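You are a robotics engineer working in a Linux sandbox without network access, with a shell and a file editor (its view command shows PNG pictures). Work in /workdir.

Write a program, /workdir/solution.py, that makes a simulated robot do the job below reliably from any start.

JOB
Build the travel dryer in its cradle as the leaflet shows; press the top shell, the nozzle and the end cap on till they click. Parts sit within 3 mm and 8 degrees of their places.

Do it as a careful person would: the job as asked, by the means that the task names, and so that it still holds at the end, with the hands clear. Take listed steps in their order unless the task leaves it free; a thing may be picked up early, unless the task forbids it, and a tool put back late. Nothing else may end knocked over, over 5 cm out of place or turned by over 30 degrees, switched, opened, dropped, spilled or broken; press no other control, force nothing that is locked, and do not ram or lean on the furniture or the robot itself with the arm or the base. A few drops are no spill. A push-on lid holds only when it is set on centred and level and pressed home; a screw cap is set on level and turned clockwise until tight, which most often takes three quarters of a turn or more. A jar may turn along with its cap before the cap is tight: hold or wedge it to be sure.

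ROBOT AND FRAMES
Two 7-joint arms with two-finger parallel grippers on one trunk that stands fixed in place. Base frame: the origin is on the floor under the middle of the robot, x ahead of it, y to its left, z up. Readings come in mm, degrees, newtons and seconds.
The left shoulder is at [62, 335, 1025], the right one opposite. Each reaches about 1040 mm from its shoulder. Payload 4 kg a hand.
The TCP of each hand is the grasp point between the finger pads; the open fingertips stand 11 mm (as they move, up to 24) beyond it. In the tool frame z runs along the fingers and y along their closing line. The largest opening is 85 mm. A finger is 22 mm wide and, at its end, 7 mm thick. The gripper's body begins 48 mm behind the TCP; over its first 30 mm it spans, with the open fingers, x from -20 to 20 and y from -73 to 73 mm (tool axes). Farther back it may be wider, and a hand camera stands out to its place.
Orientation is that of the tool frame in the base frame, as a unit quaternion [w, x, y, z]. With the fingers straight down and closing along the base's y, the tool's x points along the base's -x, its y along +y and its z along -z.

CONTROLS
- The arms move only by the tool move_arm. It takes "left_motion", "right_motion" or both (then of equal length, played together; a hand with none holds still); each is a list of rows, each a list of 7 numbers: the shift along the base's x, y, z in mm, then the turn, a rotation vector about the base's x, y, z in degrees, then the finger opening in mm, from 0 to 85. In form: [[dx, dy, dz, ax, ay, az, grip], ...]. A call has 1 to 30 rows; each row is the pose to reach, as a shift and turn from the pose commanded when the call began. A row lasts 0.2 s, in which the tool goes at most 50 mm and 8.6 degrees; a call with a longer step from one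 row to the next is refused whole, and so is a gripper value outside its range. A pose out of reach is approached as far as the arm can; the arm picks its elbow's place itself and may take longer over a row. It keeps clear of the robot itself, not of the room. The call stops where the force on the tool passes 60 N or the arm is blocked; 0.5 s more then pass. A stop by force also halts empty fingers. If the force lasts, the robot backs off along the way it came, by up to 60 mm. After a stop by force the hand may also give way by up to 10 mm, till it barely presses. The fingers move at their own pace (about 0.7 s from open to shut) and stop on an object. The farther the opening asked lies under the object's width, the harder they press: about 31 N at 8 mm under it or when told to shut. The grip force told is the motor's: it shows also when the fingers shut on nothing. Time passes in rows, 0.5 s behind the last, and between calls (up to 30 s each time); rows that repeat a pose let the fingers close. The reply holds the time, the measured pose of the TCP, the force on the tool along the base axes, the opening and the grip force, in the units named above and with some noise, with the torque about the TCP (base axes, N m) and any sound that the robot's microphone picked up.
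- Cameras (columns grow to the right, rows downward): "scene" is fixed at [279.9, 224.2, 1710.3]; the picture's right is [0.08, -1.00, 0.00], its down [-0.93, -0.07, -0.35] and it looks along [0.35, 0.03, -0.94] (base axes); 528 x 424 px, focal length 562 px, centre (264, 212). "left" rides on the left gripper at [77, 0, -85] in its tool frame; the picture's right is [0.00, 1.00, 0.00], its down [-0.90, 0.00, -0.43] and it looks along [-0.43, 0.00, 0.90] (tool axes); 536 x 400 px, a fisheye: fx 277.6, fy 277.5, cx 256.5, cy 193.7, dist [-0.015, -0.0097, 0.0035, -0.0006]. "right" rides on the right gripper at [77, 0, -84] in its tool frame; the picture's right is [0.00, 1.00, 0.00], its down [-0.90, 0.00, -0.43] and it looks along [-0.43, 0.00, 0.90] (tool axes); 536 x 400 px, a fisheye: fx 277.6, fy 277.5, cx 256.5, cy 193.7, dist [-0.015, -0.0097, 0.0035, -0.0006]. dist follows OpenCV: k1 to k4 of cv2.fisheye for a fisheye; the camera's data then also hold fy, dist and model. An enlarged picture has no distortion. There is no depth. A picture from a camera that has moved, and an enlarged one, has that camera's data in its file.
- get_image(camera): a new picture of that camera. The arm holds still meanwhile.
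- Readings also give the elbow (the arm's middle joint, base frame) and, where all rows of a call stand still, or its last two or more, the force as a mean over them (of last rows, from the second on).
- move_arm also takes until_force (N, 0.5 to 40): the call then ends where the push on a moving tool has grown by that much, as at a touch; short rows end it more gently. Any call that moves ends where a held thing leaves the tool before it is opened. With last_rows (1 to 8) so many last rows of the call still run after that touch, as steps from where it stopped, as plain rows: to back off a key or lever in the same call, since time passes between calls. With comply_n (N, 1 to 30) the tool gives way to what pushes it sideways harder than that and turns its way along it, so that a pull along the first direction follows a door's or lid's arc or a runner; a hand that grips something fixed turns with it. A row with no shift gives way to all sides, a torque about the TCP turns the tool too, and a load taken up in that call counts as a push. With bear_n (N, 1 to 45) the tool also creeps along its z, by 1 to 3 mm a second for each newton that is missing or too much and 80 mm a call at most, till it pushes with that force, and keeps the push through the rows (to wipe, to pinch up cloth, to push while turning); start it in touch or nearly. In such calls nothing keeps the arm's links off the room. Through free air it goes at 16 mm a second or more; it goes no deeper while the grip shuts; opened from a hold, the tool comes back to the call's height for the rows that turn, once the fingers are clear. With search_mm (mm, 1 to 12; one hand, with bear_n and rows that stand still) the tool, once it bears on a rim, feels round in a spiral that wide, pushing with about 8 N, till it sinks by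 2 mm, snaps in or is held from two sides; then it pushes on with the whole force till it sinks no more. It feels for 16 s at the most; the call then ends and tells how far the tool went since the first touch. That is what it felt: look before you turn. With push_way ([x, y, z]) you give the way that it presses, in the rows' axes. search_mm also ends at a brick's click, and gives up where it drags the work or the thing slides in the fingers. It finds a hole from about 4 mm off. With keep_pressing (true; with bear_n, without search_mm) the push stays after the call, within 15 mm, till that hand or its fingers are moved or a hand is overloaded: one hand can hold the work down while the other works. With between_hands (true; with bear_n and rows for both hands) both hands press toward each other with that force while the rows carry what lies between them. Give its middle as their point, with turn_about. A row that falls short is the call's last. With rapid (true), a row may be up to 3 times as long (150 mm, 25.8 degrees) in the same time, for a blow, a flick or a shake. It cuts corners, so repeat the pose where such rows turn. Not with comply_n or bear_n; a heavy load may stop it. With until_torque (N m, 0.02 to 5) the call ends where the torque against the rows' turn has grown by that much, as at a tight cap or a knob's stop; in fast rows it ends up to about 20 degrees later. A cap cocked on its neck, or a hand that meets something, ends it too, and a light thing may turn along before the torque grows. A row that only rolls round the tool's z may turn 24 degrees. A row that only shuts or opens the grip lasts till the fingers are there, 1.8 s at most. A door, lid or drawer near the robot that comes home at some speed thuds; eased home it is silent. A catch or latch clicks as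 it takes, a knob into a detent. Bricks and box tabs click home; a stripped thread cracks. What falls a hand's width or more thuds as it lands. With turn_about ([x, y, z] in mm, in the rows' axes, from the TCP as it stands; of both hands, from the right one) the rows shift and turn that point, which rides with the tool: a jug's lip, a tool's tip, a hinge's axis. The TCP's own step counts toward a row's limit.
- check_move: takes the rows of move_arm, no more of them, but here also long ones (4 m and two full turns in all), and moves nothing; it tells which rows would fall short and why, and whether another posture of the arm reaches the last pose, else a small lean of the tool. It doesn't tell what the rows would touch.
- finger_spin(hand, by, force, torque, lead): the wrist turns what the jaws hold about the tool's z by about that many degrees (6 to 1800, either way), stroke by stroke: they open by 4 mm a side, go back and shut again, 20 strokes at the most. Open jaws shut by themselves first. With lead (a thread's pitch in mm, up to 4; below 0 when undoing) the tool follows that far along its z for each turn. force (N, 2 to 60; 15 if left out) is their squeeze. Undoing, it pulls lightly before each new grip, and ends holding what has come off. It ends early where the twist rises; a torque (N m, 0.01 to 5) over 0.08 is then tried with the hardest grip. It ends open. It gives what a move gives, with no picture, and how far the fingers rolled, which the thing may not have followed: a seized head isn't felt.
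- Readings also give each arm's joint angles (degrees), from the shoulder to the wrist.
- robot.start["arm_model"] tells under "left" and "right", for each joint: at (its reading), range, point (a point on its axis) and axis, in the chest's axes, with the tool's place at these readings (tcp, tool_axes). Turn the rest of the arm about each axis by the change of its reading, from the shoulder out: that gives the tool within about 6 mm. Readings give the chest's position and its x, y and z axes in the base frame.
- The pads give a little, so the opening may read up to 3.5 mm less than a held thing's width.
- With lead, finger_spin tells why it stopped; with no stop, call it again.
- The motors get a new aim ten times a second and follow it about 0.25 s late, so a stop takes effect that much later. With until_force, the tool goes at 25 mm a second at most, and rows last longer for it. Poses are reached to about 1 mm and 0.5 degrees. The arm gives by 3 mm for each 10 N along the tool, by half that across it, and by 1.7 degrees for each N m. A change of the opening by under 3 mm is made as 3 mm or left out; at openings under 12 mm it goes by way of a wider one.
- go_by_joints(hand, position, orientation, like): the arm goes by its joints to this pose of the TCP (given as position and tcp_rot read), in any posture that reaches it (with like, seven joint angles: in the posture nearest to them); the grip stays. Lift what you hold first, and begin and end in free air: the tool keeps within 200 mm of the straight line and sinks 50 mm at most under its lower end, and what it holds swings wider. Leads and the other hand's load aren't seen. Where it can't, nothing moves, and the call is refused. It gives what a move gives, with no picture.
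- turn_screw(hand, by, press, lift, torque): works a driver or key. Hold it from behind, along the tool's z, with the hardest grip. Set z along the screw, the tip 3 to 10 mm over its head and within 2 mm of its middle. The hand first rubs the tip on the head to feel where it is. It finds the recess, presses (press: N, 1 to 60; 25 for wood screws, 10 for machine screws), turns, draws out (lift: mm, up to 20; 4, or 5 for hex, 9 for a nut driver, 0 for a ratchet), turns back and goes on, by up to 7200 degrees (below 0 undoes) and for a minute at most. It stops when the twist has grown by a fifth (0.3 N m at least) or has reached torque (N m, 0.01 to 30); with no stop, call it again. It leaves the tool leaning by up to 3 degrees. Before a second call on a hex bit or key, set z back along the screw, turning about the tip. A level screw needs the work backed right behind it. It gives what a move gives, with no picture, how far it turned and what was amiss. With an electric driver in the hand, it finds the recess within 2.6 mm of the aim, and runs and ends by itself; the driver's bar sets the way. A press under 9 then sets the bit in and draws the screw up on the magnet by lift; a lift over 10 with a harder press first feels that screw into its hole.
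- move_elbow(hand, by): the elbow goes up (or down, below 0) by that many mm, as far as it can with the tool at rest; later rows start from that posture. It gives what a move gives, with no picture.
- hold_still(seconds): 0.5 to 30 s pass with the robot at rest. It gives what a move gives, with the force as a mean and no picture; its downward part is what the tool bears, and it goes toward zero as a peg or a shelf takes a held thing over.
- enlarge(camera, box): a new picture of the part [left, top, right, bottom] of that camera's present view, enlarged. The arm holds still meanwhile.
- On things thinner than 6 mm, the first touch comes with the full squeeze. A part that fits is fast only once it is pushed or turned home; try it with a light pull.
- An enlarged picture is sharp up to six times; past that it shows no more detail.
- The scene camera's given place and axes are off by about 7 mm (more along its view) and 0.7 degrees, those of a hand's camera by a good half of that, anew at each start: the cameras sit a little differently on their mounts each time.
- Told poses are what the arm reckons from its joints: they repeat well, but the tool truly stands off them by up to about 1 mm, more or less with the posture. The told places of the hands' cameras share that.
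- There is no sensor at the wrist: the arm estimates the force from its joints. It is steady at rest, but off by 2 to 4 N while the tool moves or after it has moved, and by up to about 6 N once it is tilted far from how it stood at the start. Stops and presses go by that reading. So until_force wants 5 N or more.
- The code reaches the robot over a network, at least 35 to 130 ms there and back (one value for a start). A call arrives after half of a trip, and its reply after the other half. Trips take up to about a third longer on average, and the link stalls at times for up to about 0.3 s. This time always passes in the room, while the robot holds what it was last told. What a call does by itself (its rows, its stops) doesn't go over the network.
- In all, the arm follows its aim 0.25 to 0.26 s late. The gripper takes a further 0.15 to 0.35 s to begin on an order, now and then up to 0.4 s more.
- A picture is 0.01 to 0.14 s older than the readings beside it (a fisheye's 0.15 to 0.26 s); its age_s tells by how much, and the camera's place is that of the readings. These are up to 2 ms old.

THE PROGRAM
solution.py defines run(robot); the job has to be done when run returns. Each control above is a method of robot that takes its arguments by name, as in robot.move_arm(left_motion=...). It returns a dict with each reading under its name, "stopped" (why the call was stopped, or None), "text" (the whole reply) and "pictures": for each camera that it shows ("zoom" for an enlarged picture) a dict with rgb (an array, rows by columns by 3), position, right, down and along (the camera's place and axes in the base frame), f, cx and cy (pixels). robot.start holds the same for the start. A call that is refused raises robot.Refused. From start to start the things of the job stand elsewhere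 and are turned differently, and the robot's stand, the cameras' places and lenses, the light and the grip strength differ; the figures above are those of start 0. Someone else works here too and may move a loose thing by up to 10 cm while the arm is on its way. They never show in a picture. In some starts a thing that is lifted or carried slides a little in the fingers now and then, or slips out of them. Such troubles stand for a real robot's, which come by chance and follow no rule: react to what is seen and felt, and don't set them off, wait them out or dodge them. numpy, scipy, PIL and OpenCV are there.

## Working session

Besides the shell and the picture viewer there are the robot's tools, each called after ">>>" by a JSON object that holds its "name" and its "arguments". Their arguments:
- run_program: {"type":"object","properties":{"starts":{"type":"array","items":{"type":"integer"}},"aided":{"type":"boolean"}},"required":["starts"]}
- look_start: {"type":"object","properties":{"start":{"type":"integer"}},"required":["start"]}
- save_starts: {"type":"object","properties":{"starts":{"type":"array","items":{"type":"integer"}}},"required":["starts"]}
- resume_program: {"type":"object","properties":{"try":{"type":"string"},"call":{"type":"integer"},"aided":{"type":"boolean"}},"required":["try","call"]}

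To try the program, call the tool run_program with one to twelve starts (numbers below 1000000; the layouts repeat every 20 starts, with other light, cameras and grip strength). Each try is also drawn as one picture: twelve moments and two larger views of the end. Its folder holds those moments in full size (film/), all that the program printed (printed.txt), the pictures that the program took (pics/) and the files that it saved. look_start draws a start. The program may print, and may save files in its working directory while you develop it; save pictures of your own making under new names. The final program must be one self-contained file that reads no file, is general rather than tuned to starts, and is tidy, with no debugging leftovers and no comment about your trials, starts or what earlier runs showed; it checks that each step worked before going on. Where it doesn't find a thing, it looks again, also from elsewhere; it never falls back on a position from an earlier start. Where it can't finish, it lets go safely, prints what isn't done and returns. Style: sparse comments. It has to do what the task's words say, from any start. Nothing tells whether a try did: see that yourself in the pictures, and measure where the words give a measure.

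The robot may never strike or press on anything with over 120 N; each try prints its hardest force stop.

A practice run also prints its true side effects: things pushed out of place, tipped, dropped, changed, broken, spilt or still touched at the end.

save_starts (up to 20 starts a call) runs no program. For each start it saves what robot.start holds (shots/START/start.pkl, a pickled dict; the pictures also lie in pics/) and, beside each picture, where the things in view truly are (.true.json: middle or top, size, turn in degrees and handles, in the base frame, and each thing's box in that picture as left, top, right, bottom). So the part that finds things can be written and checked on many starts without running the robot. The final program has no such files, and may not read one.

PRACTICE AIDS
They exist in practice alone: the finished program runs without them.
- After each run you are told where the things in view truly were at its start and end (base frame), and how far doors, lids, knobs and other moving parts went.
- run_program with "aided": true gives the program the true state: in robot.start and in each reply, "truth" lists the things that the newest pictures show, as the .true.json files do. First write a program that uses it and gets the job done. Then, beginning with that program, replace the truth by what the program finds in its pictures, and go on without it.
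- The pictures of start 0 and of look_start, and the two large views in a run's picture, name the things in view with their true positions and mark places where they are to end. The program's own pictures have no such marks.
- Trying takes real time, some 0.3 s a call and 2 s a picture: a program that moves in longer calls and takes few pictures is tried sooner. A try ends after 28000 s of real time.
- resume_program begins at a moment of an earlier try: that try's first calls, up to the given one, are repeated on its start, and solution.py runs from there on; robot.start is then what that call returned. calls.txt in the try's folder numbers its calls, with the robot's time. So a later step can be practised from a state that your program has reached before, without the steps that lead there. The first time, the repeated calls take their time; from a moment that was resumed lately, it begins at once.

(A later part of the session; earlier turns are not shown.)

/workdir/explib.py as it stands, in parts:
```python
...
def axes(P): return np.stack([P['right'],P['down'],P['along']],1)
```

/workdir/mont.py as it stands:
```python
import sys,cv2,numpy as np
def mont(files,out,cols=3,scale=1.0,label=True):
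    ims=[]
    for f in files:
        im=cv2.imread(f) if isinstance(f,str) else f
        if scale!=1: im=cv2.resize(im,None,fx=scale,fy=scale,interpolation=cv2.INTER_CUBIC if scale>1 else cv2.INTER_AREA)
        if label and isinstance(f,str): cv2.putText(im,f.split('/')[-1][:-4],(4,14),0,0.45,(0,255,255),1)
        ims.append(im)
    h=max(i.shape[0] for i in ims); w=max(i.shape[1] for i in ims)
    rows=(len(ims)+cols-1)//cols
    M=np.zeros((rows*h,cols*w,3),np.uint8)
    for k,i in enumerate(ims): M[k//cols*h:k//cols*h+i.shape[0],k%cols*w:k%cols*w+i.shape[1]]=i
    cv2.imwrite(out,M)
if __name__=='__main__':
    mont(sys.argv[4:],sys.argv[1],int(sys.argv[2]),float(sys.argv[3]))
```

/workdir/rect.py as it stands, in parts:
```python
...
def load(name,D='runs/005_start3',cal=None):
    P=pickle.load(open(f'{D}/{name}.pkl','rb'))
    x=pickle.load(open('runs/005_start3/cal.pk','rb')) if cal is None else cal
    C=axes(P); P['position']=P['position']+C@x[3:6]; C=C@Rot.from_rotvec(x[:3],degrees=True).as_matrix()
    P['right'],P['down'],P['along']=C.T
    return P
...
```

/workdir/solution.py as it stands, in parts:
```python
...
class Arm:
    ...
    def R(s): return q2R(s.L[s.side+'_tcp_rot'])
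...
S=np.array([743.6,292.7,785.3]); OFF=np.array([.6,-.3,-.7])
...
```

```bash
mkdir -p /workdir/src; cd /workdir; cat > src/collect.py <<'E'
import numpy as np, pickle
from scipy.spatial.transform import Rotation as Rot
def rot(v): return Rot.from_rotvec(v,degrees=True).as_matrix()
def rv(R): return Rot.from_matrix(R).as_rotvec(degrees=True)
DOWN=np.diag([1.,-1,-1]); SH=np.array([62,335,1025.])
def ori(h,s=(0,0)): return rot([s[0],s[1],0])@rot([0,0,h])@DOWN
class A:
    def __init__(s,r): s.r=r; s.read(r.start); s.h=None; s.n=0; s.log=[]
    def read(s,L):
        s.L=L; s.p=np.array(L['left_position']); q=L['left_tcp_rot']; s.R=Rot.from_quat([*q[1:],q[0]]).as_matrix(); s.j=L['left_joint angles']
    def state(s):
        z=s.R[:,2]; ax=np.cross([0,0,-1],z); sw=ax/max(np.linalg.norm(ax),1e-9)*np.degrees(np.arccos(min(1,-z[2])))
        x=rot(-sw)@s.R[:,0]; h=np.degrees(np.arctan2(x[1],x[0])); h+=360*round((-s.j[6]-h)/360)
        return np.r_[s.p,h,sw[:2]]
    def go(s,p,h,sw=(0,0),g=85):
        b=np.r_[p,h,sw]
        while True:
            a=s.state(); d=b-a; n=int(np.ceil(max(1,np.linalg.norm(d[:3])/45,(abs(d[3])+np.linalg.norm(d[4:]))/8))); m=min(n,19)
            Q=[a+d*k/n for k in range(1,m+1)]; Q.append(Q[-1])
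            s.read(s.r.move_arm(left_motion=[[*(q[:3]-s.p).tolist(),*rv(ori(q[3],q[4:])@s.R.T).tolist(),g] for q in Q]))
            s.log.append((s.state(),s.j,s.L['left_elbow']))
            if m==n or s.L['stopped']: break
        if s.L['stopped'] or np.linalg.norm(s.p-p)>3: print('short',p,h,sw,s.p,s.L['stopped'])
    def pic(s,name,box):
        r=s.r.enlarge(camera='left',box=[int(b) for b in box]); P=dict(r['pictures']['zoom']); P['tool']=(s.p,s.R); P['truth']=r.get('truth'); P['w']=s.L['left_grip_width']
        pickle.dump(P,open(name+'.pkl','wb')); return P
    def look(s,name,X,d,h,size):
        X=np.array(X,float); u=(X-SH)[:2]; u/=np.linalg.norm(u)
        for t in range(0,50,5):
            sw=t*np.array([u[1],-u[0]]); z=ori(h,sw)[:,2]; p=X-d*z
            if np.linalg.norm(p-309.5*z-SH)<715: break
        s.go(p,h,sw); cy=194+278*(np.radians(25.5)-np.arctan(77/(d+84)))*-1; r=278*np.arctan(size/np.hypot(77,d+84))
        return s.pic(name,[256-r,max(0,cy-r),256+r,max(0,cy-r)+2*r])
def run(robot):
    a=A(robot); T={}
    rp=np.array(robot.start['right_position']); d=np.array([380,-420,1080])-rp
    a.read(robot.move_arm(right_motion=[[*(d*k/12).tolist(),0,0,0,85] for k in range(1,13)]))
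    def note(P):
        for t in P['truth']: T[t['name']]=np.array(t['centre'])
    a.go([680,300,960],0); note(a.pic('s0',[86,0,426,270])); S=T['bottom shell']+[53,0,15]
    a.go([640,S[1]+180,960],0); note(a.pic('s1',[116,0,396,270]))
    a.go([640,S[1]-230,960],0); note(a.pic('s2',[116,0,396,270]))
    c=S+[-50,0,0]
    for k,(h,dd) in enumerate([(-100,130),(0,130),(100,130)]): a.look(f'c{k}',c,dd,h,115)
    rg=np.random.default_rng(int(rp[2]))
    for k in ['intake screen','mouth grille','slim nozzle','end cap','heater','fan motor','switch block','cold shot button','cord inlet','capacitor','top shell']:
        if k not in T: print('missing',k); continue
        for i in range(2 if k in('fan motor','top shell','mouth grille') else 1): a.look(f"p_{k.replace(' ','-')}_{i}",T[k],120 if 'top' in k else 100,rg.uniform(-110,110),115 if 'top' in k else 55)
    pickle.dump(a.log,open('log.pk','wb'))
    if abs(rp[1]+10)<1:
        for rows in ([[0,0,20,0,0,0,85]],[[300,0,0,0,0,0,85],[0,0,0,0,0,170,85],[0,0,0,0,0,340,85]]):
            r=robot.check_move(left_motion=rows); print({k:v for k,v in r.items() if k not in('truth',)})
E
cp src/collect.py solution.py
```

```text
(no output)
```

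>>> {"name": "run_program", "arguments": {"starts": [0,1,5,8,11,14,18,19], "aided": true}}

```text
start 0: the program ran to its end; ended at 69 s after 44 calls; force stops 0; side effects: none; picture: runs/021_start0/film.png
truly, at the start (base frame, mm): heater middle [750.0, 412.0, 760.0], turned -168.0 degrees; fan motor middle [773.0, 499.0, 760.0], turned -85.0 degrees; mouth grille middle [682.0, 420.0, 761.0], turned 0.0 degrees; intake screen middle [682.0, 500.0, 764.0], turned 0.0 degrees; cold shot button middle [608.0, -9.0, 750.0], turned -133.0 degrees; switch block middle [567.0, 216.0, 750.0], turned 95.0 degrees; capacitor middle [568.0, 270.0, 750.0], turned -33.0 degrees; cord inlet middle [803.0, 296.0, 750.0], turned 40.0 degrees; top shell middle [713.0, 110.0, 763.0], turned -100.0 degrees; slim nozzle middle [596.0, 410.0, 766.0], turned 90.0 degrees; end cap middle [595.0, 511.0, 769.0], turned 180.0 degrees; new fan middle [668.0, -53.0, 752.0], turned -90.0 degrees; filter cap middle [728.0, -188.0, 884.0], turned -25.0 degrees; blow-dryer body middle [749.0, -142.0, 813.0], turned -25.0 degrees
truly, at the end (base frame, mm): heater middle [750.0, 412.0, 760.0], turned -168.0 degrees; fan motor middle [773.0, 499.0, 760.0], turned -85.0 degrees; mouth grille middle [682.0, 420.0, 761.0], turned 0.0 degrees; intake screen middle [682.0, 500.0, 764.0], turned 0.0 degrees; cold shot button middle [608.0, -9.0, 750.0], turned -133.0 degrees; switch block middle [567.0, 216.0, 750.0], turned 95.0 degrees; capacitor middle [568.0, 270.0, 750.0], turned -33.0 degrees; cord inlet middle [803.0, 296.0, 750.0], turned 40.0 degrees; top shell middle [713.0, 110.0, 763.0], turned -100.0 degrees; slim nozzle middle [596.0, 410.0, 766.0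], turned 90.0 degrees; end cap middle [595.0, 511.0, 769.0], turned 180.0 degrees; new fan middle [668.0, -53.0, 752.0], turned -90.0 degrees; bottom shell middle [690.0, 293.0, 771.0], turned -90.0 degrees; blow-dryer body middle [749.0, -142.0, 813.0], turned -25.0 degrees; travel dryer leaflet middle [933.0, 301.0, 873.0], turned -90.0 degrees; filter cap middle [728.0, -188.0, 884.0], turned -25.0 degrees
{'stopped': None, 'text': 'every row is in reach', 'every row is in reach': '', 'pictures': {}}
{'stopped': None, 'text': 'left hand would fall short: row 1, 2, 3 (row 1: joint 4 at its end (1 is at the shoulder); short by 271.0 mm and 0.0 degrees; another posture of the arm reaches the last pose)', 'left hand would fall short': 'row 1, 2, 3 (row 1: joint 4 at its end (1 is at the shoulder); short by 271.0 mm and 0.0 degrees; another posture of the arm reaches the last pose)', 'pictures': {}}

start 1: the program ran to its end; ended at 64 s after 42 calls; force stops 0; side effects: none; picture: runs/021_start1/film.png
truly, at the start (base frame, mm): heater middle [756.0, 403.0, 760.0], turned -159.0 degrees; fan motor middle [790.0, 475.0, 760.0], turned -79.0 degrees; mouth grille middle [682.0, 370.0, 761.0], turned 0.0 degrees; intake screen middle [682.0, 450.0, 764.0], turned 0.0 degrees; cold shot button middle [615.0, -80.0, 750.0], turned -176.0 degrees; switch block middle [559.0, 145.0, 750.0], turned 84.0 degrees; capacitor middle [620.0, -14.0, 750.0], turned -62.0 degrees; cord inlet middle [583.0, 61.0, 750.0], turned 150.0 degrees; top shell middle [730.0, 48.0, 763.0], turned -90.0 degrees; slim nozzle middle [596.0, 360.0, 766.0], turned 90.0 degrees; end cap middle [595.0, 461.0, 769.0], turned 180.0 degrees; square lotion bottle middle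 [708.0, -533.0, 779.0], turned -82.0 degrees; little funnel middle [703.0, -466.0, 762.0], turned -90.0 degrees; kit caddy middle [738.0, -671.0, 754.0], turned -90.0 degrees; square spray bottle middle [788.0, -533.0, 779.0], turned -82.0 degrees; square shampoo bottle middle [788.0, -466.0, 779.0], turned -82.0 degrees
truly, at the end (base frame, mm): heater middle [756.0, 403.0, 760.0], turned -159.0 degrees; fan motor middle [790.0, 475.0, 760.0], turned -79.0 degrees; mouth grille middle [682.0, 370.0, 761.0], turned 0.0 degrees; intake screen middle [682.0, 450.0, 764.0], turned 0.0 degrees; cold shot button middle [615.0, -80.0, 750.0], turned -176.0 degrees; switch block middle [559.0, 145.0, 750.0], turned 84.0 degrees; capacitor middle [620.0, -14.0, 750.0], turned -62.0 degrees; cord inlet middle [583.0, 61.0, 750.0], turned 150.0 degrees; top shell middle [730.0, 48.0, 763.0], turned -90.0 degrees; slim nozzle middle [596.0, 360.0, 766.0], turned 90.0 degrees; end cap middle [595.0, 461.0, 769.0], turned 180.0 degrees; new fan middle [668.0, -103.0, 752.0], turned -90.0 degrees; bottom shell middle [690.0, 243.0, 771.0], turned -90.0 degrees; blow-dryer body middle [749.0, -192.0, 813.0], turned -25.0 degrees; filter cap middle [728.0, -238.0, 884.0], turned -25.0 degrees; lint basket middle [728.0, -238.0, 883.0], turned -90.0 degrees

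start 5: the program ran to its end; ended at 68 s after 42 calls; force stops 0; side effects: none; picture: runs/021_start5/film.png
truly, at the start (base frame, mm): heater middle [794.0, 542.0, 760.0], turned -171.0 degrees; fan motor middle [784.0, 610.0, 760.0], turned -96.0 degrees; mouth grille middle [682.0, 520.0, 761.0], turned 0.0 degrees; intake screen middle [682.0, 600.0, 764.0], turned 0.0 degrees; cold shot button middle [573.0, 418.0, 750.0], turned -72.0 degrees; switch block middle [604.0, 254.0, 750.0], turned 74.0 degrees; capacitor middle [590.0, 100.0, 750.0], turned 131.0 degrees; cord inlet middle [565.0, 197.0, 750.0], turned 96.0 degrees; top shell middle [734.0, 195.0, 763.0], turned -92.0 degrees; slim nozzle middle [596.0, 510.0, 766.0], turned 90.0 degrees; end cap middle [595.0, 611.0, 769.0], turned 180.0 degrees; new fan middle [668.0, 47.0, 752.0], turned -90.0 degrees; filter cap middle [728.0, -88.0, 884.0], turned -25.0 degrees; blow-dryer body middle [750.0, -42.0, 813.0], turned -25.0 degrees
truly, at the end (base frame, mm): heater middle [794.0, 542.0, 760.0], turned -171.0 degrees; fan motor middle [784.0, 610.0, 760.0], turned -96.0 degrees; mouth grille middle [682.0, 520.0, 761.0], turned 0.0 degrees; intake screen middle [682.0, 600.0, 764.0], turned 0.0 degrees; cold shot button middle [573.0, 418.0, 750.0], turned -72.0 degrees; switch block middle [604.0, 254.0, 750.0], turned 74.0 degrees; capacitor middle [590.0, 100.0, 750.0], turned 131.0 degrees; cord inlet middle [565.0, 197.0, 750.0], turned 96.0 degrees; top shell middle [734.0, 195.0, 763.0], turned -92.0 degrees; slim nozzle middle [596.0, 510.0, 766.0], turned 90.0 degrees; end cap middle [595.0, 611.0, 769.0], turned 180.0 degrees; new fan middle [668.0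, 47.0, 752.0], turned -90.0 degrees; bottom shell middle [690.0, 393.0, 771.0], turned -90.0 degrees; blow-dryer body middle [750.0, -42.0, 813.0], turned -25.0 degrees; filter cap middle [728.0, -88.0, 884.0], turned -25.0 degrees; travel dryer leaflet middle [935.0, 395.0, 873.0], turned -90.0 degrees

start 8: the program ran to its end; ended at 65 s after 44 calls; force stops 0; side effects: none; picture: runs/021_start8/film.png
truly, at the start (base frame, mm): heater middle [764.0, 365.0, 760.0], turned 162.0 degrees; fan motor middle [776.0, 487.0, 760.0], turned -103.0 degrees; mouth grille middle [682.0, 370.0, 761.0], turned 0.0 degrees; intake screen middle [682.0, 450.0, 764.0], turned 0.0 degrees; cold shot button middle [811.0, 300.0, 750.0], turned 79.0 degrees; switch block middle [687.0, 408.0, 750.0], turned 50.0 degrees; capacitor middle [540.0, 218.0, 750.0], turned -166.0 degrees; cord inlet middle [575.0, -1.0, 750.0], turned -68.0 degrees; top shell middle [706.0, 38.0, 763.0], turned -97.0 degrees; slim nozzle middle [596.0, 360.0, 766.0], turned 90.0 degrees; end cap middle [595.0, 461.0, 769.0], turned 180.0 degrees; bottom shell middle [690.0, 243.0, 771.0], turned -90.0 degrees
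truly, at the end (base frame, mm): heater middle [764.0, 365.0, 760.0], turned 162.0 degrees; fan motor middle [776.0, 487.0, 760.0], turned -103.0 degrees; mouth grille middle [682.0, 370.0, 761.0], turned 0.0 degrees; intake screen middle [682.0, 450.0, 764.0], turned 0.0 degrees; cold shot button middle [811.0, 300.0, 750.0], turned 79.0 degrees; switch block middle [687.0, 408.0, 750.0], turned 50.0 degrees; capacitor middle [540.0, 218.0, 750.0], turned -166.0 degrees; cord inlet middle [575.0, -1.0, 750.0], turned -68.0 degrees; top shell middle [706.0, 38.0, 763.0], turned -97.0 degrees; slim nozzle middle [596.0, 360.0, 766.0], turned 90.0 degrees; end cap middle [595.0, 461.0, 769.0], turned 180.0 degrees; new fan middle [668.0, -103.0, 752.0], turned -90.0 degrees; bottom shell middle [690.0, 243.0, 771.0], turned -90.0 degrees; blow-dryer body middle [749.0, -192.0, 813.0], turned -25.0 degrees; filter cap middle [728.0, -238.0, 884.0], turned -25.0 degrees; travel dryer leaflet middle [938.0, 205.0, 873.0], turned -89.0 degrees

start 11: the program ran to its end; ended at 60 s after 43 calls; force stops 0; side effects: none; picture: runs/021_start11/film.png
truly, at the start (base frame, mm): heater middle [791.0, 440.0, 760.0], turned 154.0 degrees; fan motor middle [754.0, 515.0, 760.0], turned -95.0 degrees; mouth grille middle [682.0, 420.0, 761.0], turned 0.0 degrees; intake screen middle [682.0, 500.0, 764.0], turned 0.0 degrees; cold shot button middle [608.0, 114.0, 750.0], turned 62.0 degrees; switch block middle [589.0, 179.0, 750.0], turned -169.0 degrees; capacitor middle [572.0, 332.0, 750.0], turned -86.0 degrees; cord inlet middle [577.0, 58.0, 750.0], turned 46.0 degrees; top shell middle [733.0, 107.0, 761.0], turned -4.0 degrees; slim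 nozzle middle [596.0, 410.0, 766.0], turned 90.0 degrees; end cap middle [595.0, 511.0, 769.0], turned 180.0 degrees; new fan middle [668.0, -53.0, 752.0], turned -90.0 degrees; filter cap middle [728.0, -188.0, 884.0], turned -25.0 degrees
truly, at the end (base frame, mm): heater middle [791.0, 440.0, 760.0], turned 154.0 degrees; fan motor middle [754.0, 515.0, 760.0], turned -95.0 degrees; mouth grille middle [682.0, 420.0, 761.0], turned 0.0 degrees; intake screen middle [682.0, 500.0, 764.0], turned 0.0 degrees; cold shot button middle [608.0, 114.0, 750.0], turned 62.0 degrees; switch block middle [589.0, 179.0, 750.0], turned -169.0 degrees; capacitor middle [572.0, 332.0, 750.0], turned -86.0 degrees; cord inlet middle [577.0, 58.0, 750.0], turned 46.0 degrees; top shell middle [733.0, 107.0, 761.0], turned -4.0 degrees; slim nozzle middle [596.0, 410.0, 766.0], turned 90.0 degrees; end cap middle [595.0, 511.0, 769.0], turned 180.0 degrees; new fan middle [668.0, -53.0, 752.0], turned -90.0 degrees; bottom shell middle [690.0, 293.0, 771.0], turned -90.0 degrees; blow-dryer body middle [749.0, -142.0, 813.0], turned -25.0 degrees; travel dryer leaflet middle [943.0, 302.0, 873.0], turned -89.0 degrees; filter cap middle [728.0, -188.0, 884.0], turned -25.0 degrees

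start 14: the program ran to its end; ended at 73 s after 44 calls; force stops 0; side effects: none; picture: runs/021_start14/film.png
truly, at the start (base frame, mm): heater middle [747.0, 439.0, 760.0], turned -173.0 degrees; fan motor middle [767.0, 526.0, 760.0], turned -134.0 degrees; mouth grille middle [682.0, 420.0, 761.0], turned 0.0 degrees; intake screen middle [682.0, 500.0, 764.0], turned 0.0 degrees; cold shot button middle [553.0, 35.0, 750.0], turned -74.0 degrees; switch block middle [554.0, 231.0, 750.0], turned -173.0 degrees; capacitor middle [801.0, 278.0, 750.0], turned -8.0 degrees; cord inlet middle [600.0, -56.0, 750.0], turned -142.0 degrees; top shell middle [730.0, 102.0, 763.0], turned -94.0 degrees; slim nozzle middle [596.0, 410.0, 766.0], turned 90.0 degrees; end cap middle [595.0, 511.0, 769.0], turned 180.0 degrees; bottom shell middle [690.0, 293.0, 771.0], turned -90.0 degrees
truly, at the end (base frame, mm): heater middle [747.0, 439.0, 760.0], turned -173.0 degrees; fan motor middle [767.0, 526.0, 760.0], turned -134.0 degrees; mouth grille middle [682.0, 420.0, 761.0], turned 0.0 degrees; intake screen middle [682.0, 500.0, 764.0], turned 0.0 degrees; cold shot button middle [553.0, 35.0, 750.0], turned -74.0 degrees; switch block middle [554.0, 231.0, 750.0], turned -173.0 degrees; capacitor middle [801.0, 278.0, 750.0], turned -8.0 degrees; cord inlet middle [600.0, -56.0, 750.0], turned -142.0 degrees; top shell middle [730.0, 102.0, 763.0], turned -94.0 degrees; slim nozzle middle [596.0, 410.0, 766.0], turned 90.0 degrees; end cap middle [595.0, 511.0, 769.0], turned 180.0 degrees; new fan middle [668.0, -53.0, 752.0], turned -90.0 degrees; bottom shell middle [690.0, 293.0, 771.0], turned -90.0 degrees; blow-dryer body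 middle [749.0, -142.0, 813.0], turned -25.0 degrees; travel dryer leaflet middle [935.0, 295.0, 873.0], turned -90.0 degrees; filter cap middle [728.0, -188.0, 884.0], turned -25.0 degrees

start 18: the program ran to its end; ended at 71 s after 42 calls; force stops 0; side effects: none; picture: runs/021_start18/film.png
truly, at the start (base frame, mm): heater middle [789.0, 465.0, 760.0], turned -162.0 degrees; fan motor middle [760.0, 575.0, 760.0], turned -89.0 degrees; mouth grille middle [682.0, 470.0, 761.0], turned 0.0 degrees; intake screen middle [682.0, 550.0, 764.0], turned 0.0 degrees; cold shot button middle [806.0, 388.0, 750.0], turned -115.0 degrees; switch block middle [599.0, 14.0, 750.0], turned -150.0 degrees; capacitor middle [559.0, 308.0, 750.0], turned 88.0 degrees; cord inlet middle [567.0, 233.0, 750.0], turned -95.0 degrees; top shell middle [723.0, 139.0, 763.0], turned -87.0 degrees; slim nozzle middle [596.0, 460.0, 766.0], turned 90.0 degrees; end cap middle [595.0, 561.0, 769.0], turned 180.0 degrees; new fan middle [668.0, -3.0, 752.0], turned -90.0 degrees; bottom shell middle [690.0, 343.0, 771.0], turned -90.0 degrees; filter cap middle [728.0, -138.0, 884.0], turned -25.0 degrees; blow-dryer body middle [750.0, -92.0, 813.0], turned -25.0 degrees
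truly, at the end (base frame, mm): heater middle [789.0, 465.0, 760.0], turned -162.0 degrees; fan motor middle [760.0, 575.0, 760.0], turned -89.0 degrees; mouth grille middle [682.0, 470.0, 761.0], turned 0.0 degrees; intake screen middle [682.0, 550.0, 764.0], turned 0.0 degrees; cold shot button middle [806.0, 388.0, 750.0], turned -115.0 degrees; switch block middle [599.0, 14.0, 750.0], turned -150.0 degrees; capacitor middle [559.0, 308.0, 750.0], turned 88.0 degrees; cord inlet middle [567.0, 233.0, 750.0], turned -95.0 degrees; top shell middle [723.0, 139.0, 763.0], turned -87.0 degrees; slim nozzle middle [596.0, 460.0, 766.0], turned 90.0 degrees; end cap middle [595.0, 561.0, 769.0], turned 180.0 degrees; new fan middle [668.0, -3.0, 752.0], turned -90.0 degrees; bottom shell middle [690.0, 343.0, 771.0], turned -90.0 degrees; blow-dryer body middle [750.0, -92.0, 813.0], turned -25.0 degrees; filter cap middle [728.0, -138.0, 884.0], turned -25.0 degrees; travel dryer leaflet middle [937.0, 343.0, 873.0], turned -90.0 degrees

start 19: the program ran to its end; ended at 63 s after 43 calls; force stops 0; side effects: none; picture: runs/021_start19/film.png
truly, at the start (base frame, mm): heater middle [763.0, 409.0, 760.0], turned -174.0 degrees; fan motor middle [761.0, 521.0, 760.0], turned -140.0 degrees; mouth grille middle [682.0, 420.0, 761.0], turned 0.0 degrees; intake screen middle [682.0, 500.0, 764.0], turned 0.0 degrees; cold shot button middle [576.0, 327.0, 750.0], turned 91.0 degrees; switch block middle [580.0, 52.0, 750.0], turned 84.0 degrees; capacitor middle [558.0, -28.0, 750.0], turned 180.0 degrees; cord inlet middle [584.0, 100.0, 750.0], turned 126.0 degrees; top shell middle [706.0, 79.0, 763.0], turned 85.0 degrees; slim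 nozzle middle [596.0, 410.0, 766.0], turned 90.0 degrees; end cap middle [595.0, 511.0, 769.0], turned 180.0 degrees; filter cap middle [728.0, -188.0, 884.0], turned -25.0 degrees; new fan middle [668.0, -53.0, 752.0], turned -90.0 degrees; blow-dryer body middle [749.0, -142.0, 813.0], turned -25.0 degrees
truly, at the end (base frame, mm): heater middle [763.0, 409.0, 760.0], turned -174.0 degrees; fan motor middle [761.0, 521.0, 760.0], turned -140.0 degrees; mouth grille middle [682.0, 420.0, 761.0], turned 0.0 degrees; intake screen middle [682.0, 500.0, 764.0], turned 0.0 degrees; cold shot button middle [576.0, 327.0, 750.0], turned 91.0 degrees; switch block middle [580.0, 52.0, 750.0], turned 84.0 degrees; capacitor middle [558.0, -28.0, 750.0], turned 180.0 degrees; cord inlet middle [584.0, 100.0, 750.0], turned 126.0 degrees; top shell middle [706.0, 79.0, 763.0], turned 85.0 degrees; slim nozzle middle [596.0, 410.0, 766.0], turned 90.0 degrees; end cap middle [595.0, 511.0, 769.0], turned 180.0 degrees; new fan middle [668.0, -53.0, 752.0], turned -90.0 degrees; bottom shell middle [690.0, 293.0, 771.0], turned -90.0 degrees; blow-dryer body middle [749.0, -142.0, 813.0], turned -25.0 degrees; filter cap middle [728.0, -188.0, 884.0], turned -25.0 degrees; travel dryer leaflet middle [931.0, 315.0, 873.0], turned -91.0 degrees
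```

```bash
cd /workdir; python3 - <<'E'
import pickle,glob,cv2,numpy as np
from mont import mont
L=lambda n,k: pickle.load(open(f'runs/021_start{n}/{k}.pkl','rb'))
ims=[L(n,'s0')['rgb'][...,::-1].copy() for n in (0,1,5,8,11,14,18,19)]+[L(n,k)['rgb'][...,::-1].copy() for n,k in ((11,'s2'),(19,'s2'),(8,'s1'),(14,'s2'))]
mont(ims,'v/a.png',4,0.9); P=L(0,'s0'); print(P['rgb'].shape,P['f'],P['cx'],P['cy'])
E
```

```text
(536, 536, 3) 292.6 268.9 372.5
```

View /workdir/v/a.png

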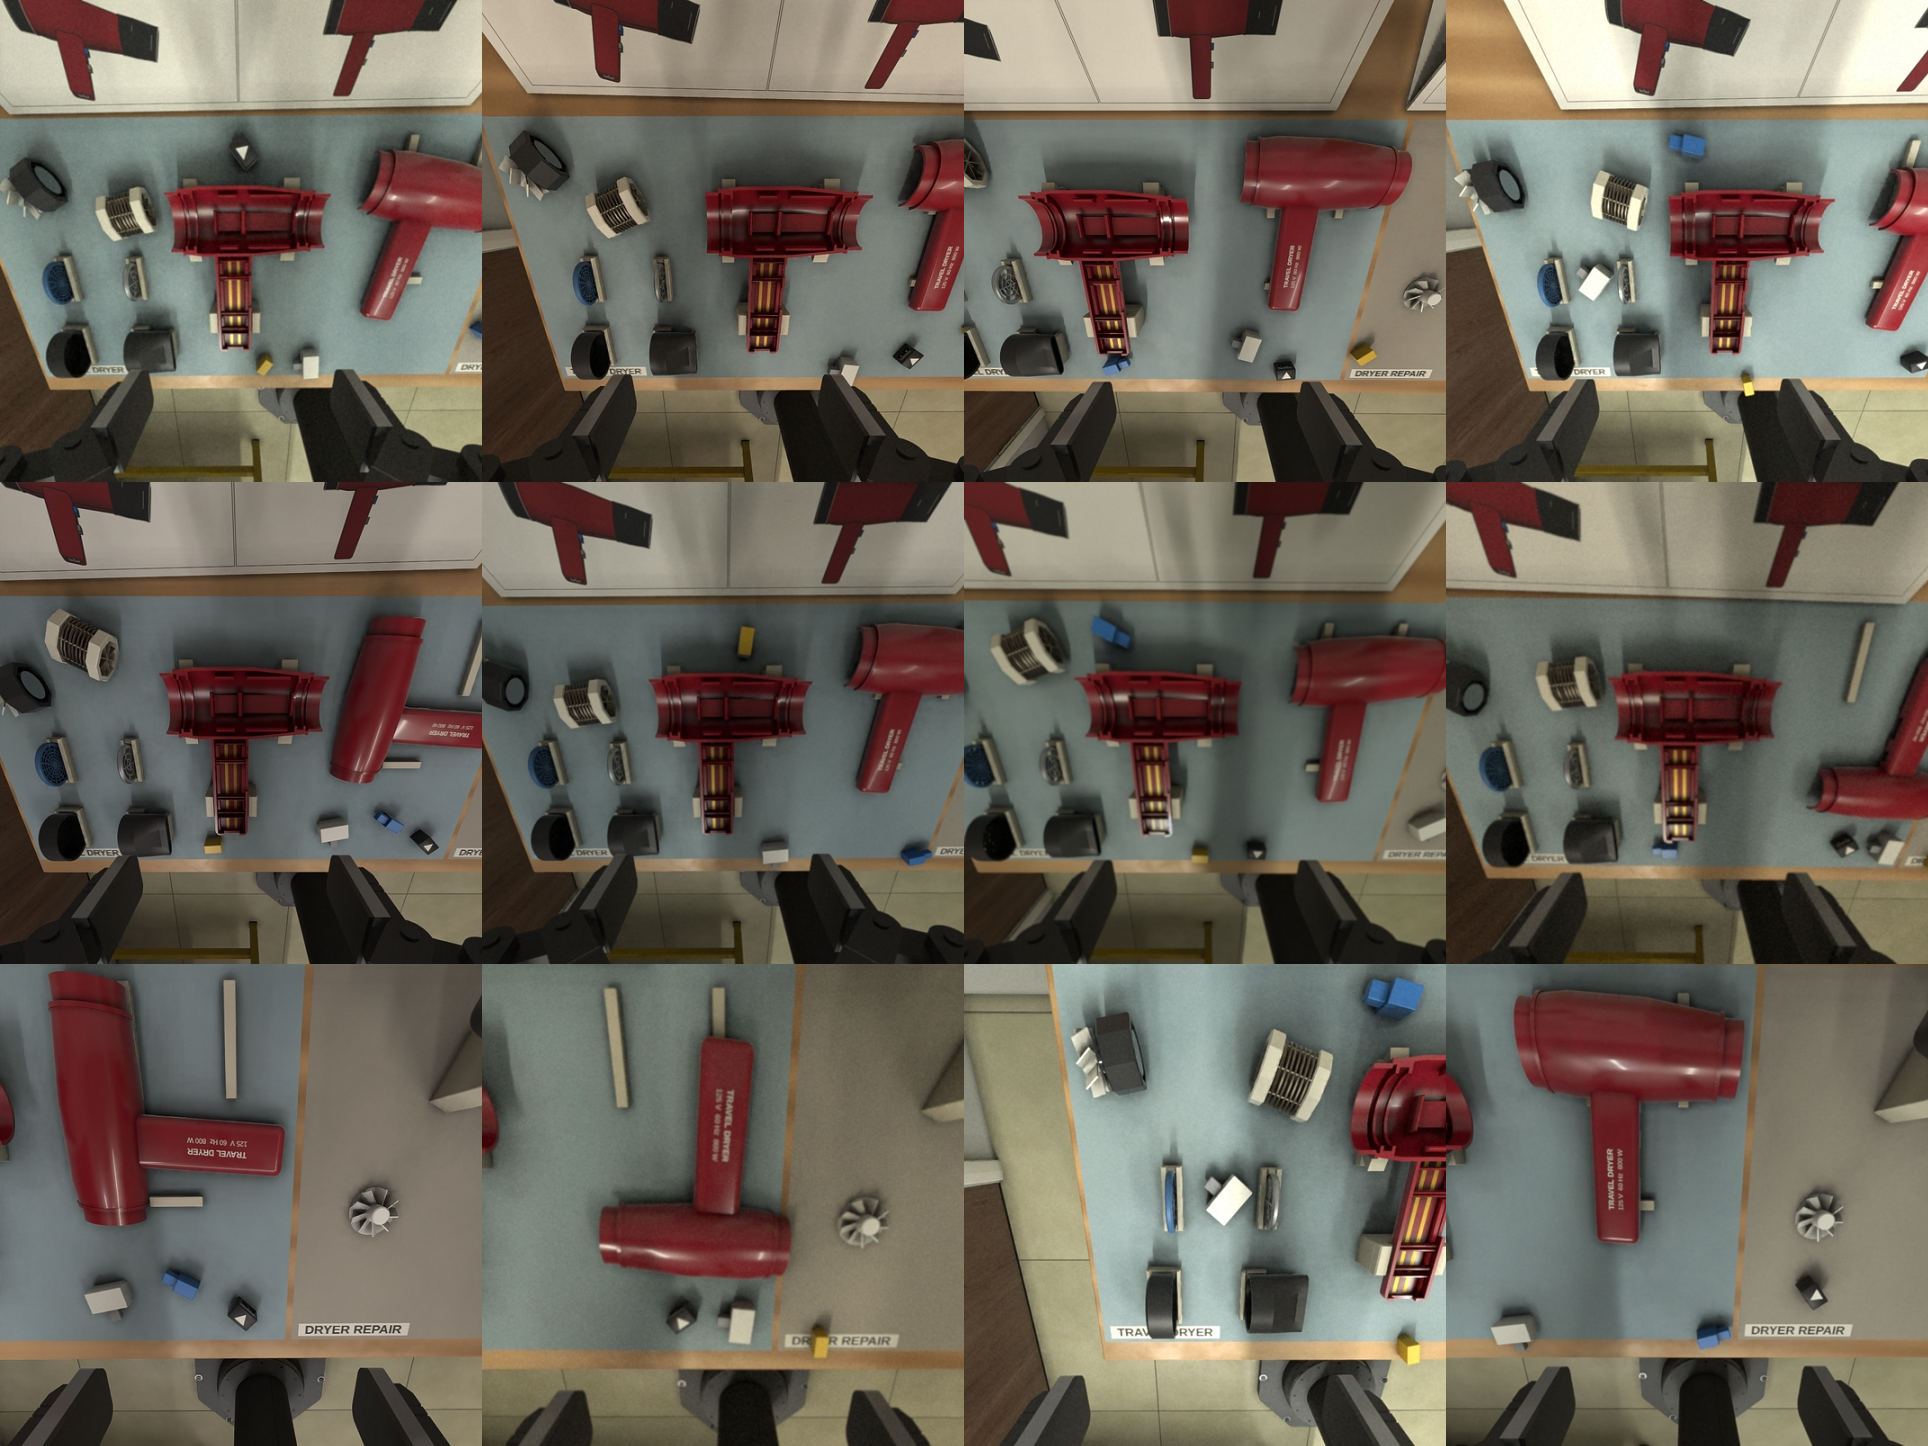

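```bash
cd /workdir; cat > src/a_geometry.py <<'E'
"""Builds the travel dryer in its cradle with the left arm and its hand camera. Lengths in mm, angles in degrees."""
import itertools
from dataclasses import dataclass, field

import cv2
import numpy as np
from scipy.ndimage import gaussian_filter1d
from scipy.spatial import ConvexHull
from scipy.spatial.transform import Rotation

TABLE = 740.0
X, Y, Z = np.eye(3)


# ---------------------------------------------------------------- poses

def rot(vector):
    return Rotation.from_rotvec(np.array(vector, float), degrees=True).as_matrix()


def rotvec(R):
    return Rotation.from_matrix(R[:3, :3]).as_rotvec(degrees=True)


def pose(position=(0, 0, 0), R=np.eye(3)):
    T = np.eye(4)
    T[:3, :3], T[:3, 3] = R, position
    return T


def inv(T):
    return np.linalg.inv(T)


def at(T, points):
    return np.asarray(points, float) @ T[:3, :3].T + T[:3, 3]


def norm(v):
    return np.linalg.norm(v, axis=-1)


def unit(v):
    return v / np.maximum(norm(v), 1e-9)[..., None]


def dot(a, b):
    return (a * b).sum(-1)


def swing(a, b):
    """Rotation vector of the shortest turn from direction a to direction b."""
    axis = np.cross(a, b)
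    return unit(axis) * np.degrees(np.arctan2(norm(axis), a @ b))


def wrap(angle):
    return (angle + 180) % 360 - 180


# ---------------------------------------------------------------- shapes

class Solid:
    """A convex body of one material, with points sampled along its edges."""

    def __init__(self, points, stuff='black', blunt=0.0, edged=True, spacing=1.5):
        points = np.array(points, float)
        hull = ConvexHull(points)
        self.points, self.stuff, self.blunt = points[hull.vertices], stuff, blunt
        self.planes = np.unique(hull.equations.round(3), axis=0)
        samples = []
        for i, facet in enumerate(hull.simplices if edged else []):
            for k, j in enumerate(hull.neighbors[i]):
                n1, n2 = hull.equations[[i, j], :3]
                a, b = points[np.delete(facet, k)]
                length = norm(b - a) - 3 * blunt
                if j > i and n1 @ n2 < 0.9999 and length > 0:
                    count = max(1, round(length / spacing))
                    for s in (np.arange(count) + 0.5) / count - 0.5:
                        samples.append([(a + b) / 2 + unit(b - a) * length * s, unit(b - a), n1, n2])
        self.edges = np.array(samples).reshape(-1, 4, 3)

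    def hides(self, eye, points):
        near = self.planes[:, :3] @ eye + self.planes[:, 3] - 0.03
        far = points @ self.planes[:, :3].T + self.planes[:, 3] - 0.03
        with np.errstate(divide='ignore', invalid='ignore'):
            t = near / (near - far)
        enter = np.where(near > 0, np.where(far < near, t, 2), 0).max(1)
        leave = np.where((near <= 0) & (far > 0), t, 1).min(1)
        return enter < leave

    def distance(self, points):
        return (points @ self.planes[:, :3].T + self.planes[:, 3]).max(1)


def corners(xs, ys, zs):
    return np.array(list(itertools.product(xs, ys, zs)), float)


def block(x, y, z, stuff, centre=(0, 0, 0)):
    return Solid(corners((-x / 2, x / 2), (-y / 2, y / 2), (-z / 2, z / 2)) + centre, stuff, blunt=0.9)


def rings(profile, angles):
    """Points of circles about the y axis; profile lists (y, radius)."""
    a = np.radians(angles)
    return np.vstack([np.stack([r * np.cos(a), np.full(len(a), y), r * np.sin(a)], 1) for y, r in profile])


def turned(profile, stuff, **options):
    return Solid(rings(profile, np.arange(0, 360, 7.5)), stuff, **options)


def octagon(y0, y1, stuff):
    return Solid(rings([(y0, 21.65), (y1, 21.65)], np.arange(22.5, 360, 45)), stuff)


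def disc(radius, stuff):
    return [turned([(-2.5, radius - 1), (-1.5, radius), (1.5, radius), (2.5, radius - 1)], stuff)]


def half_shell(side):
    """The top (side 1) or bottom (side -1) shell; origin on the barrel's axis, the handle along -x."""
    sections = ([(-74, 23.2), (-60.6, 23.2)], [(-60.6, 26.1), (-57.7, 26.1)],
                [(-57.7, 25.3), (-8.8, 30), (43.9, 30), (59.8, 27.9)],
                [(59.8, 28.7), (62.4, 28.7)], [(62.4, 25.7), (73.7, 25.7)])
    solids = [Solid(rings(s, side * np.linspace(0, 180, 25)), 'red', spacing=2.5) for s in sections]
    handle = []
    for z, inset in ((0, 0), (10, 0), (11.5, 0.3), (12.8, 1.2), (13.7, 2.5), (14, 4)):
        for y, first in ((26, 90), (2, 180)):
            for a in np.radians(first + np.arange(0, 91, 30)):
                handle.append([-130 + (6 - inset) * np.cos(a), y + (6 - inset) * np.sin(a), side * z])
        handle += [[-22, -4 + inset, side * z], [-22, 32 - inset, side * z]]
    solids.append(Solid(handle, 'red', spacing=2.5))
    for solid in solids[:-1]:
        p, along = solid.edges[:, 0], solid.edges[:, 1]
        solid.edges = solid.edges[(abs(p[:, 2]) > 0.01) | (abs(along[:, 0]) < 0.9)]
    return solids


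def nozzle():
    a = np.radians(np.arange(0, 360, 15))
    slot = np.stack([21 * np.sign(np.cos(a + 1e-3)) + 6 * np.cos(a), np.full(len(a), -40), 6 * np.sin(a)], 1)
    return [turned([(-10, 26), (10, 26)], 'black'),
            Solid(np.vstack([slot, rings([(-10, 26)], np.arange(0, 360, 7.5))]), 'black')]


SHAPES = {
    'intake screen': disc(23.5, 'blue'),
    'mouth grille': disc(21, 'silver'),
    'heater': [turned([(-12, 18), (12, 18)], 'coil', edged=False), octagon(-22, -12, 'cream'), octagon(12, 22, 'cream')],
    'fan motor': [octagon(-11, 11, 'black'), turned([(11, 17), (27, 17)], 'white', edged=False),
                  turned([(-11.1, 12), (-11, 12)], 'silver', edged=False)],
    'switch block': [block(34, 20, 21, 'white'), block(10, 12, 9, 'silver', (0, -16, 0))],
    'cold shot button': [block(13, 20, 21, 'blue'), block(10, 12, 9, 'blue', (0, -16, 0))],
    'cord inlet': [block(16, 24, 21, 'black'),
                   Solid([[x, y, z] for x, y in ((-5.4, 0), (4.3, -5.75), (4.3, 5.75)) for z in (10.55, 10.65)], 'white')],
    'capacitor': [block(12, 22, 21, 'yellow')],
    'top shell': half_shell(1),
    'nozzle': nozzle(),
    'end cap': [turned([(-11, 28.5), (9.5, 28.5), (11, 27)], 'black')],
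    'bottom shell': half_shell(-1),
}


def fingertip(opening):
    """How far the fingertips stand beyond the TCP."""
    return np.sqrt(57.5 ** 2 - (opening / 2 - 5.6) ** 2) - 33


def gripper(opening):
    """Boxes (x, y and z ranges in the tool frame) that hold the fingers, the hand and its camera."""
    tip, half = fingertip(opening), opening / 2
    boxes = [((-20, 20), (-half - 31, half + 31), (-80, -48)), ((-45, 45), (-45, 45), (-200, -80)),
             ((45, 100), (-30, 30), (-130, -72))]
    for s in (-1, 1):
        boxes += [((-11, 11), (s * half, s * (half + 7.5)), (tip - 18, tip)),
                  ((-11, 11), (s * half, s * (half + 15)), (tip - 38, tip - 18)),
                  ((-20, 20), (s * min(half, 25), s * (half + 28)), (-48, tip - 38))]
    return boxes
E
cat > src/b_vision.py <<'E'


# ---------------------------------------------------------------- vision

class View:
    """An enlarged picture of the hand camera. mount is the camera's correction, shared by all views."""

    def __init__(self, picture, tcp, opening, mount):
        self.rgb = cv2.GaussianBlur(picture['rgb'].astype(np.float32), (0, 0), 0.7)
        self.tone = np.sqrt(self.rgb)
        self.f, self.centre = picture['f'], np.array([picture['cx'], picture['cy']]) - 0.5
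        self.told = pose(tcp[:3, 3], np.stack([picture[k] for k in ('right', 'down', 'along')], 1))
        self.tcp, self.mount = tcp, mount
        self.hand = [Solid(corners(*box), edged=False) for box in gripper(opening)[:2] + gripper(opening)[3:]]

    @property
    def camera(self):
        return self.told @ self.mount

    def project(self, points):
        local = at(inv(self.camera), points)
        return self.f * local[..., :2] / np.maximum(local[..., 2:], 1) + self.centre

    def inside(self, pixels, margin=2):
        return ((pixels > margin) & (pixels < np.array(self.rgb.shape[1::-1]) - 1 - margin)).all(-1)

    def on_plane(self, pixels, height):
        C = self.camera
        rays = ((np.asarray(pixels, float) - self.centre) / self.f) @ C[:3, :2].T + C[:3, 2]
        return C[:3, 3] + rays * ((height - C[2, 3]) / np.minimum(rays[..., 2], -0.05))[..., None]

    def sample(self, image, points):
        pixels = self.project(points).astype(np.float32)
        return cv2.remap(image, pixels, None, cv2.INTER_LINEAR, borderMode=cv2.BORDER_REPLICATE)

    def hidden(self, points, things):
        hidden = np.zeros(len(points), bool)
        for solids, T in [(self.hand, self.tcp), *things]:
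            eye, local = at(inv(T), self.camera[:3, 3]), at(inv(T), points)
            for solid in solids:
                hidden |= solid.hides(eye, local)
        return hidden

    def edges(self, shape, T, others):
        """The edge points to be seen: place, direction, the way across the edge, and whether it is an outline."""
        found, eye = [], at(inv(T), self.camera[:3, 3])
        for solid in shape:
            p, along, n1, n2 = solid.edges.transpose(1, 0, 2)
            front1, front2 = dot(n1, unit(eye - p)), dot(n2, unit(eye - p))
            outline = front1 * front2 < 0
            keep = outline | ((front1 > 0) & (front2 > 0) & (dot(n1, n2) < 0.8))
            p, along, n1, n2, outline = (a[keep] for a in (p, along, n1, n2, outline))
            across = np.cross(along, unit(eye - p))
            steep = norm(across) < 0.3
            across = unit(across) * np.sign(dot(across, n1 + n2) + 1e-9)[:, None]
            p = p + solid.blunt * (np.where(outline[:, None], across, unit(n1 + n2)) - (n1 + n2) / (1 + dot(n1, n2))[:, None])
            keep = ~steep
            for other in shape:
                if other is not solid:
                    keep &= ~other.hides(eye, p)
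            found.append(np.column_stack([at(T, p), along @ T[:3, :3].T, across @ T[:3, :3].T, outline])[keep])
        found = np.vstack(found)
        found = found[self.inside(self.project(found[:, :3]), 4)]
        found = found[~self.hidden(found[:, :3], others)]
        return found[:, :3], found[:, 3:6], found[:, 6:9], found[:, 9] > 0

    def nearest_edges(self, p, along, across, reach):
        """How far across each edge point the picture's edge lies, and how clear that is (0 to 1)."""
        pixel = np.median(norm(p - self.camera[:3, 3])) / self.f
        step = max(reach / 5, 0.6 * pixel)
        s = np.arange(-20, 21) * step
        lines = p[:, None] + s[:, None] * across[:, None]
        profile = sum(self.sample(self.tone, lines + k * max(0.5, pixel) * along[:, None]) for k in (-1, 0, 1)) / 3
        width = max(1.0, 1.2 * pixel / step)
        slope = norm(gaussian_filter1d(profile, width, axis=1, order=1, mode='nearest')) * width
        peak = np.zeros_like(slope)
        peak[:, 1:-1] = slope[:, 1:-1] * (slope[:, 1:-1] >= np.maximum(slope[:, :-2], slope[:, 2:]))
        best = np.clip((peak * np.exp(-0.5 * (s / max(reach, 1.5 * pixel)) ** 2)).argmax(1), 1, 39)
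        a, b, c = (slope[np.arange(len(p)), best + k] for k in (-1, 0, 1))
        offset = s[best] + step * np.clip(0.5 * (a - c) / np.minimum(a - 2 * b + c, -1e-6), -1, 1)
        return offset, b ** 2 / (b ** 2 + 0.3 ** 2), pixel


def fit(shape, T, views, freedom, reach=3.0, others=(), axes=np.eye(3), calibrate=False):
    """Moves a shape onto its edges in the views. freedom: how far it may shift along and turn about the axes.
    Returns the pose and the share of its edges that were met. With calibrate the camera's mount is fitted too."""
    prior = np.r_[freedom, [8, 8, 8, 1, 1, 1] if calibrate else [1e-4] * 6] ** -2.0
    total, share = np.zeros(12), 0.0
    for scale in np.r_[np.geomspace(reach, min(reach, 0.4), 6), 0.3, 0.3]:
        rows, offsets, weights, met = [], [], [], []
        for view in views:
            p, along, across, outline = view.edges(shape, T, others)
            if len(p) < 5:
                continue
            offset, clear, pixel = view.nearest_edges(p, along, across, scale)
            C = view.camera
            rows.append(np.hstack([across @ axes, np.radians(np.cross(p - T[:3, 3], across)) @ axes,
                                   -across @ C[:3, :3], -np.radians(np.cross(p - C[:3, 3], across)) @ C[:3, :3]]))
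            offsets.append(offset)
            trust = np.where(outline, 1, 0.4)
            weights.append(clear * trust * min(1, 50 / len(p)) / max(0.2, 0.5 * pixel, 0.3 * scale) ** 2)
            met.append(np.column_stack([trust, clear * np.exp(-0.5 * (offset / max(0.4, pixel)) ** 2)]))
        if not rows:
            return T, 0.0
        A, b, w, met = np.vstack(rows), np.concatenate(offsets), np.concatenate(weights), np.vstack(met)
        share = np.average(met[:, 1], weights=met[:, 0])
        change = np.zeros(12)
        for _ in range(4):
            robust = w / (1 + ((b - A @ change) / (0.7 * scale)) ** 2)
            change = np.linalg.solve(A.T @ (A * robust[:, None]) + np.diag(prior), A.T @ (b * robust) - prior * total)
        total += change
        T = pose(T[:3, 3] + axes @ change[:3], rot(axes @ change[3:6]) @ T[:3, :3])
        if calibrate:
            views[0].mount[:] = views[0].mount @ pose(change[6:9], rot(change[9:]))
    return T, share
E
cat > dev.py <<'E'
import glob,pickle,os
for f in sorted(glob.glob('/workdir/src/[a-b]_*.py')): exec(compile(open(f).read(),f,'exec'))
from mont import mont
np.set_printoptions(precision=2,suppress=True,linewidth=200)
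NAME={'slim nozzle':'nozzle'}
def loadP(path): return pickle.load(open(path,'rb'))
def mkview(P,mount):
    return View(P,pose(*P['tool']),min(85,P['w']),mount)
def mount0(P):
    C=np.stack([P[k] for k in('right','down','along')],1); return pose(C.T@(P['position']-P['tool'][0]))
def draw(view,shape,T,others=(),im=None,up=1,crop=False):
    if im is None:
        im=(255*(view.rgb[...,::-1]/255)**.7).astype(np.uint8); im=cv2.resize(im,None,fx=up,fy=up,interpolation=cv2.INTER_CUBIC)
    p,al,ac,ol=view.edges(shape,T,others)
    uv=(view.project(p)+.5)*up-.5
    for q,o in zip(uv,ol): cv2.circle(im,(int(q[0]*16),int(q[1]*16)),14,(0,255,0) if o else (255,0,255),-1,cv2.LINE_AA,4)
    if crop and len(uv):
        c=(uv.min(0)+uv.max(0))/2; r=np.ptp(uv,axis=0).max()*.62; im=cv2.resize(cv2.getRectSubPix(im,(int(2*r),int(2*r)),tuple(c.tolist())),(crop,crop),interpolation=cv2.INTER_AREA)
    return im
def truth_pose(t):
    n=NAME.get(t['name'],t['name']); c=np.array(t['centre']); y=t['yaw']
    if n=='bottom shell': return pose(c+[53,0,14.6])
    R=rot(Z*{'heater':y+180,'fan motor':y+90}.get(n,0 if n in('nozzle','end cap','mouth grille','intake screen') else y+90))
    P=np.vstack([s.points for s in SHAPES[n]]); return pose(c-R@((P.min(0)+P.max(0))/2),R)
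E
cat > t1.py <<'E'
from dev import *
import time
ims=[]
for n in (0,1,5,8,11,14,18,19):
    Ps=[loadP(f'runs/021_start{n}/{k}.pkl') for k in('s0','c0','c1','c2')]
    M=mount0(Ps[0]); M0=M.copy(); V=[mkview(P,M) for P in Ps]
    T0=truth_pose([t for t in Ps[0]['truth'] if t['name']=='bottom shell'][0]); sh=SHAPES['bottom shell']; t=time.time()
    T,s=fit(sh,T0,V,[20,20,.5,.3,.3,10],6,calibrate=True); T,s=fit(sh,T,V,[20,20,.5,.3,.3,10],1.5,calibrate=True)
    print(n,T[:3,3]-T0[:3,3],rotvec(T),round(s,2),M[:3,3]-M0[:3,3],rotvec(M),round(time.time()-t,1),[ (fit(sh,T,[v],[3,3,3,.05,.05,1],1)[0]-T)[:3,3] for v in V[1:]])
    pickle.dump((M,T),open(f'runs/021_start{n}/cal.pk','wb'))
    if n in(0,18): ims+=[draw(v,sh,T,up=2,crop=640) for v in V[1:]]
mont(ims,'v/a.png',3)
E
python3 t1.py
```

```text
0 [ 3.27  2.54 -0.06] [0.39 0.42 0.5 ] 0.63 [  0.26   4.49 -15.13] [-0.67 -0.56 -0.21] 0.5 [array([ 0.15,  0.99, -0.25]), array([-0.05, -0.94, -0.11]), array([-0.22,  0.22,  0.45])]
1 [ 1.61  0.95 -0.04] [0.05 0.02 1.59] 0.59 [ -3.59   5.87 -11.68] [ 0.04  0.89 -1.57] 0.4 [array([-0.07,  1.78,  0.16]), array([ 0.01, -1.04, -0.12]), array([-0.14,  0.18,  0.36])]
5 [ 1.66  0.69 -0.01] [-0.    0.2   0.09] 0.6 [ -4.17   0.99 -12.03] [-0.3   0.75  0.18] 0.4 [array([ 1.03,  1.53, -2.79]), array([-0.06, -1.15, -0.41]), array([-0.74,  0.47,  1.81])]
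8 [ 1.54 -1.12 -0.05] [ 0.11  0.44 -0.38] 0.62 [  1.62   2.38 -14.55] [-0.39 -0.31  0.21] 0.4 [array([-1.19,  0.05,  3.04]), array([-0.  , -1.04, -0.08]), array([-0.06,  0.05,  0.07])]
11 [ 2.3   2.75 -0.05] [-0.03 -0.1   1.44] 0.59 [  1.44   7.84 -10.08] [ 0.21  0.22 -1.09] 0.4 [array([ 1.01,  0.68, -2.62]), array([ 0.08, -0.11,  0.66]), array([ 0.05, -0.42, -0.32])]
14 [ 1.92  0.47 -0.1 ] [-0.02  0.86  0.33] 0.59 [  2.1    5.42 -21.79] [-0.32 -0.29 -0.45] 0.4 [array([-1.15, -0.87,  2.81]), array([0.13, 0.39, 0.13]), array([-0.09, -0.13, -0.23])]
18 [ 2.16  1.19 -0.05] [-0.16  0.5  -0.03] 0.6 [ -1.01   2.12 -15.24] [-0.28  0.12 -0.11] 0.4 [array([-0.15,  0.08,  0.38]), array([ 0.  , -0.03, -0.1 ]), array([-0.05,  0.04, -0.25])]
19 [ 1.   -0.19  0.01] [ 0.04  0.44 -0.82] 0.57 [ 0.58 -0.78 -3.52] [-0.21  0.31  0.69] 0.4 [array([-0.46, -0.83,  1.3 ]), array([-0.09, -0.87, -0.4 ]), array([-0.05,  0.27,  0.04])]
```

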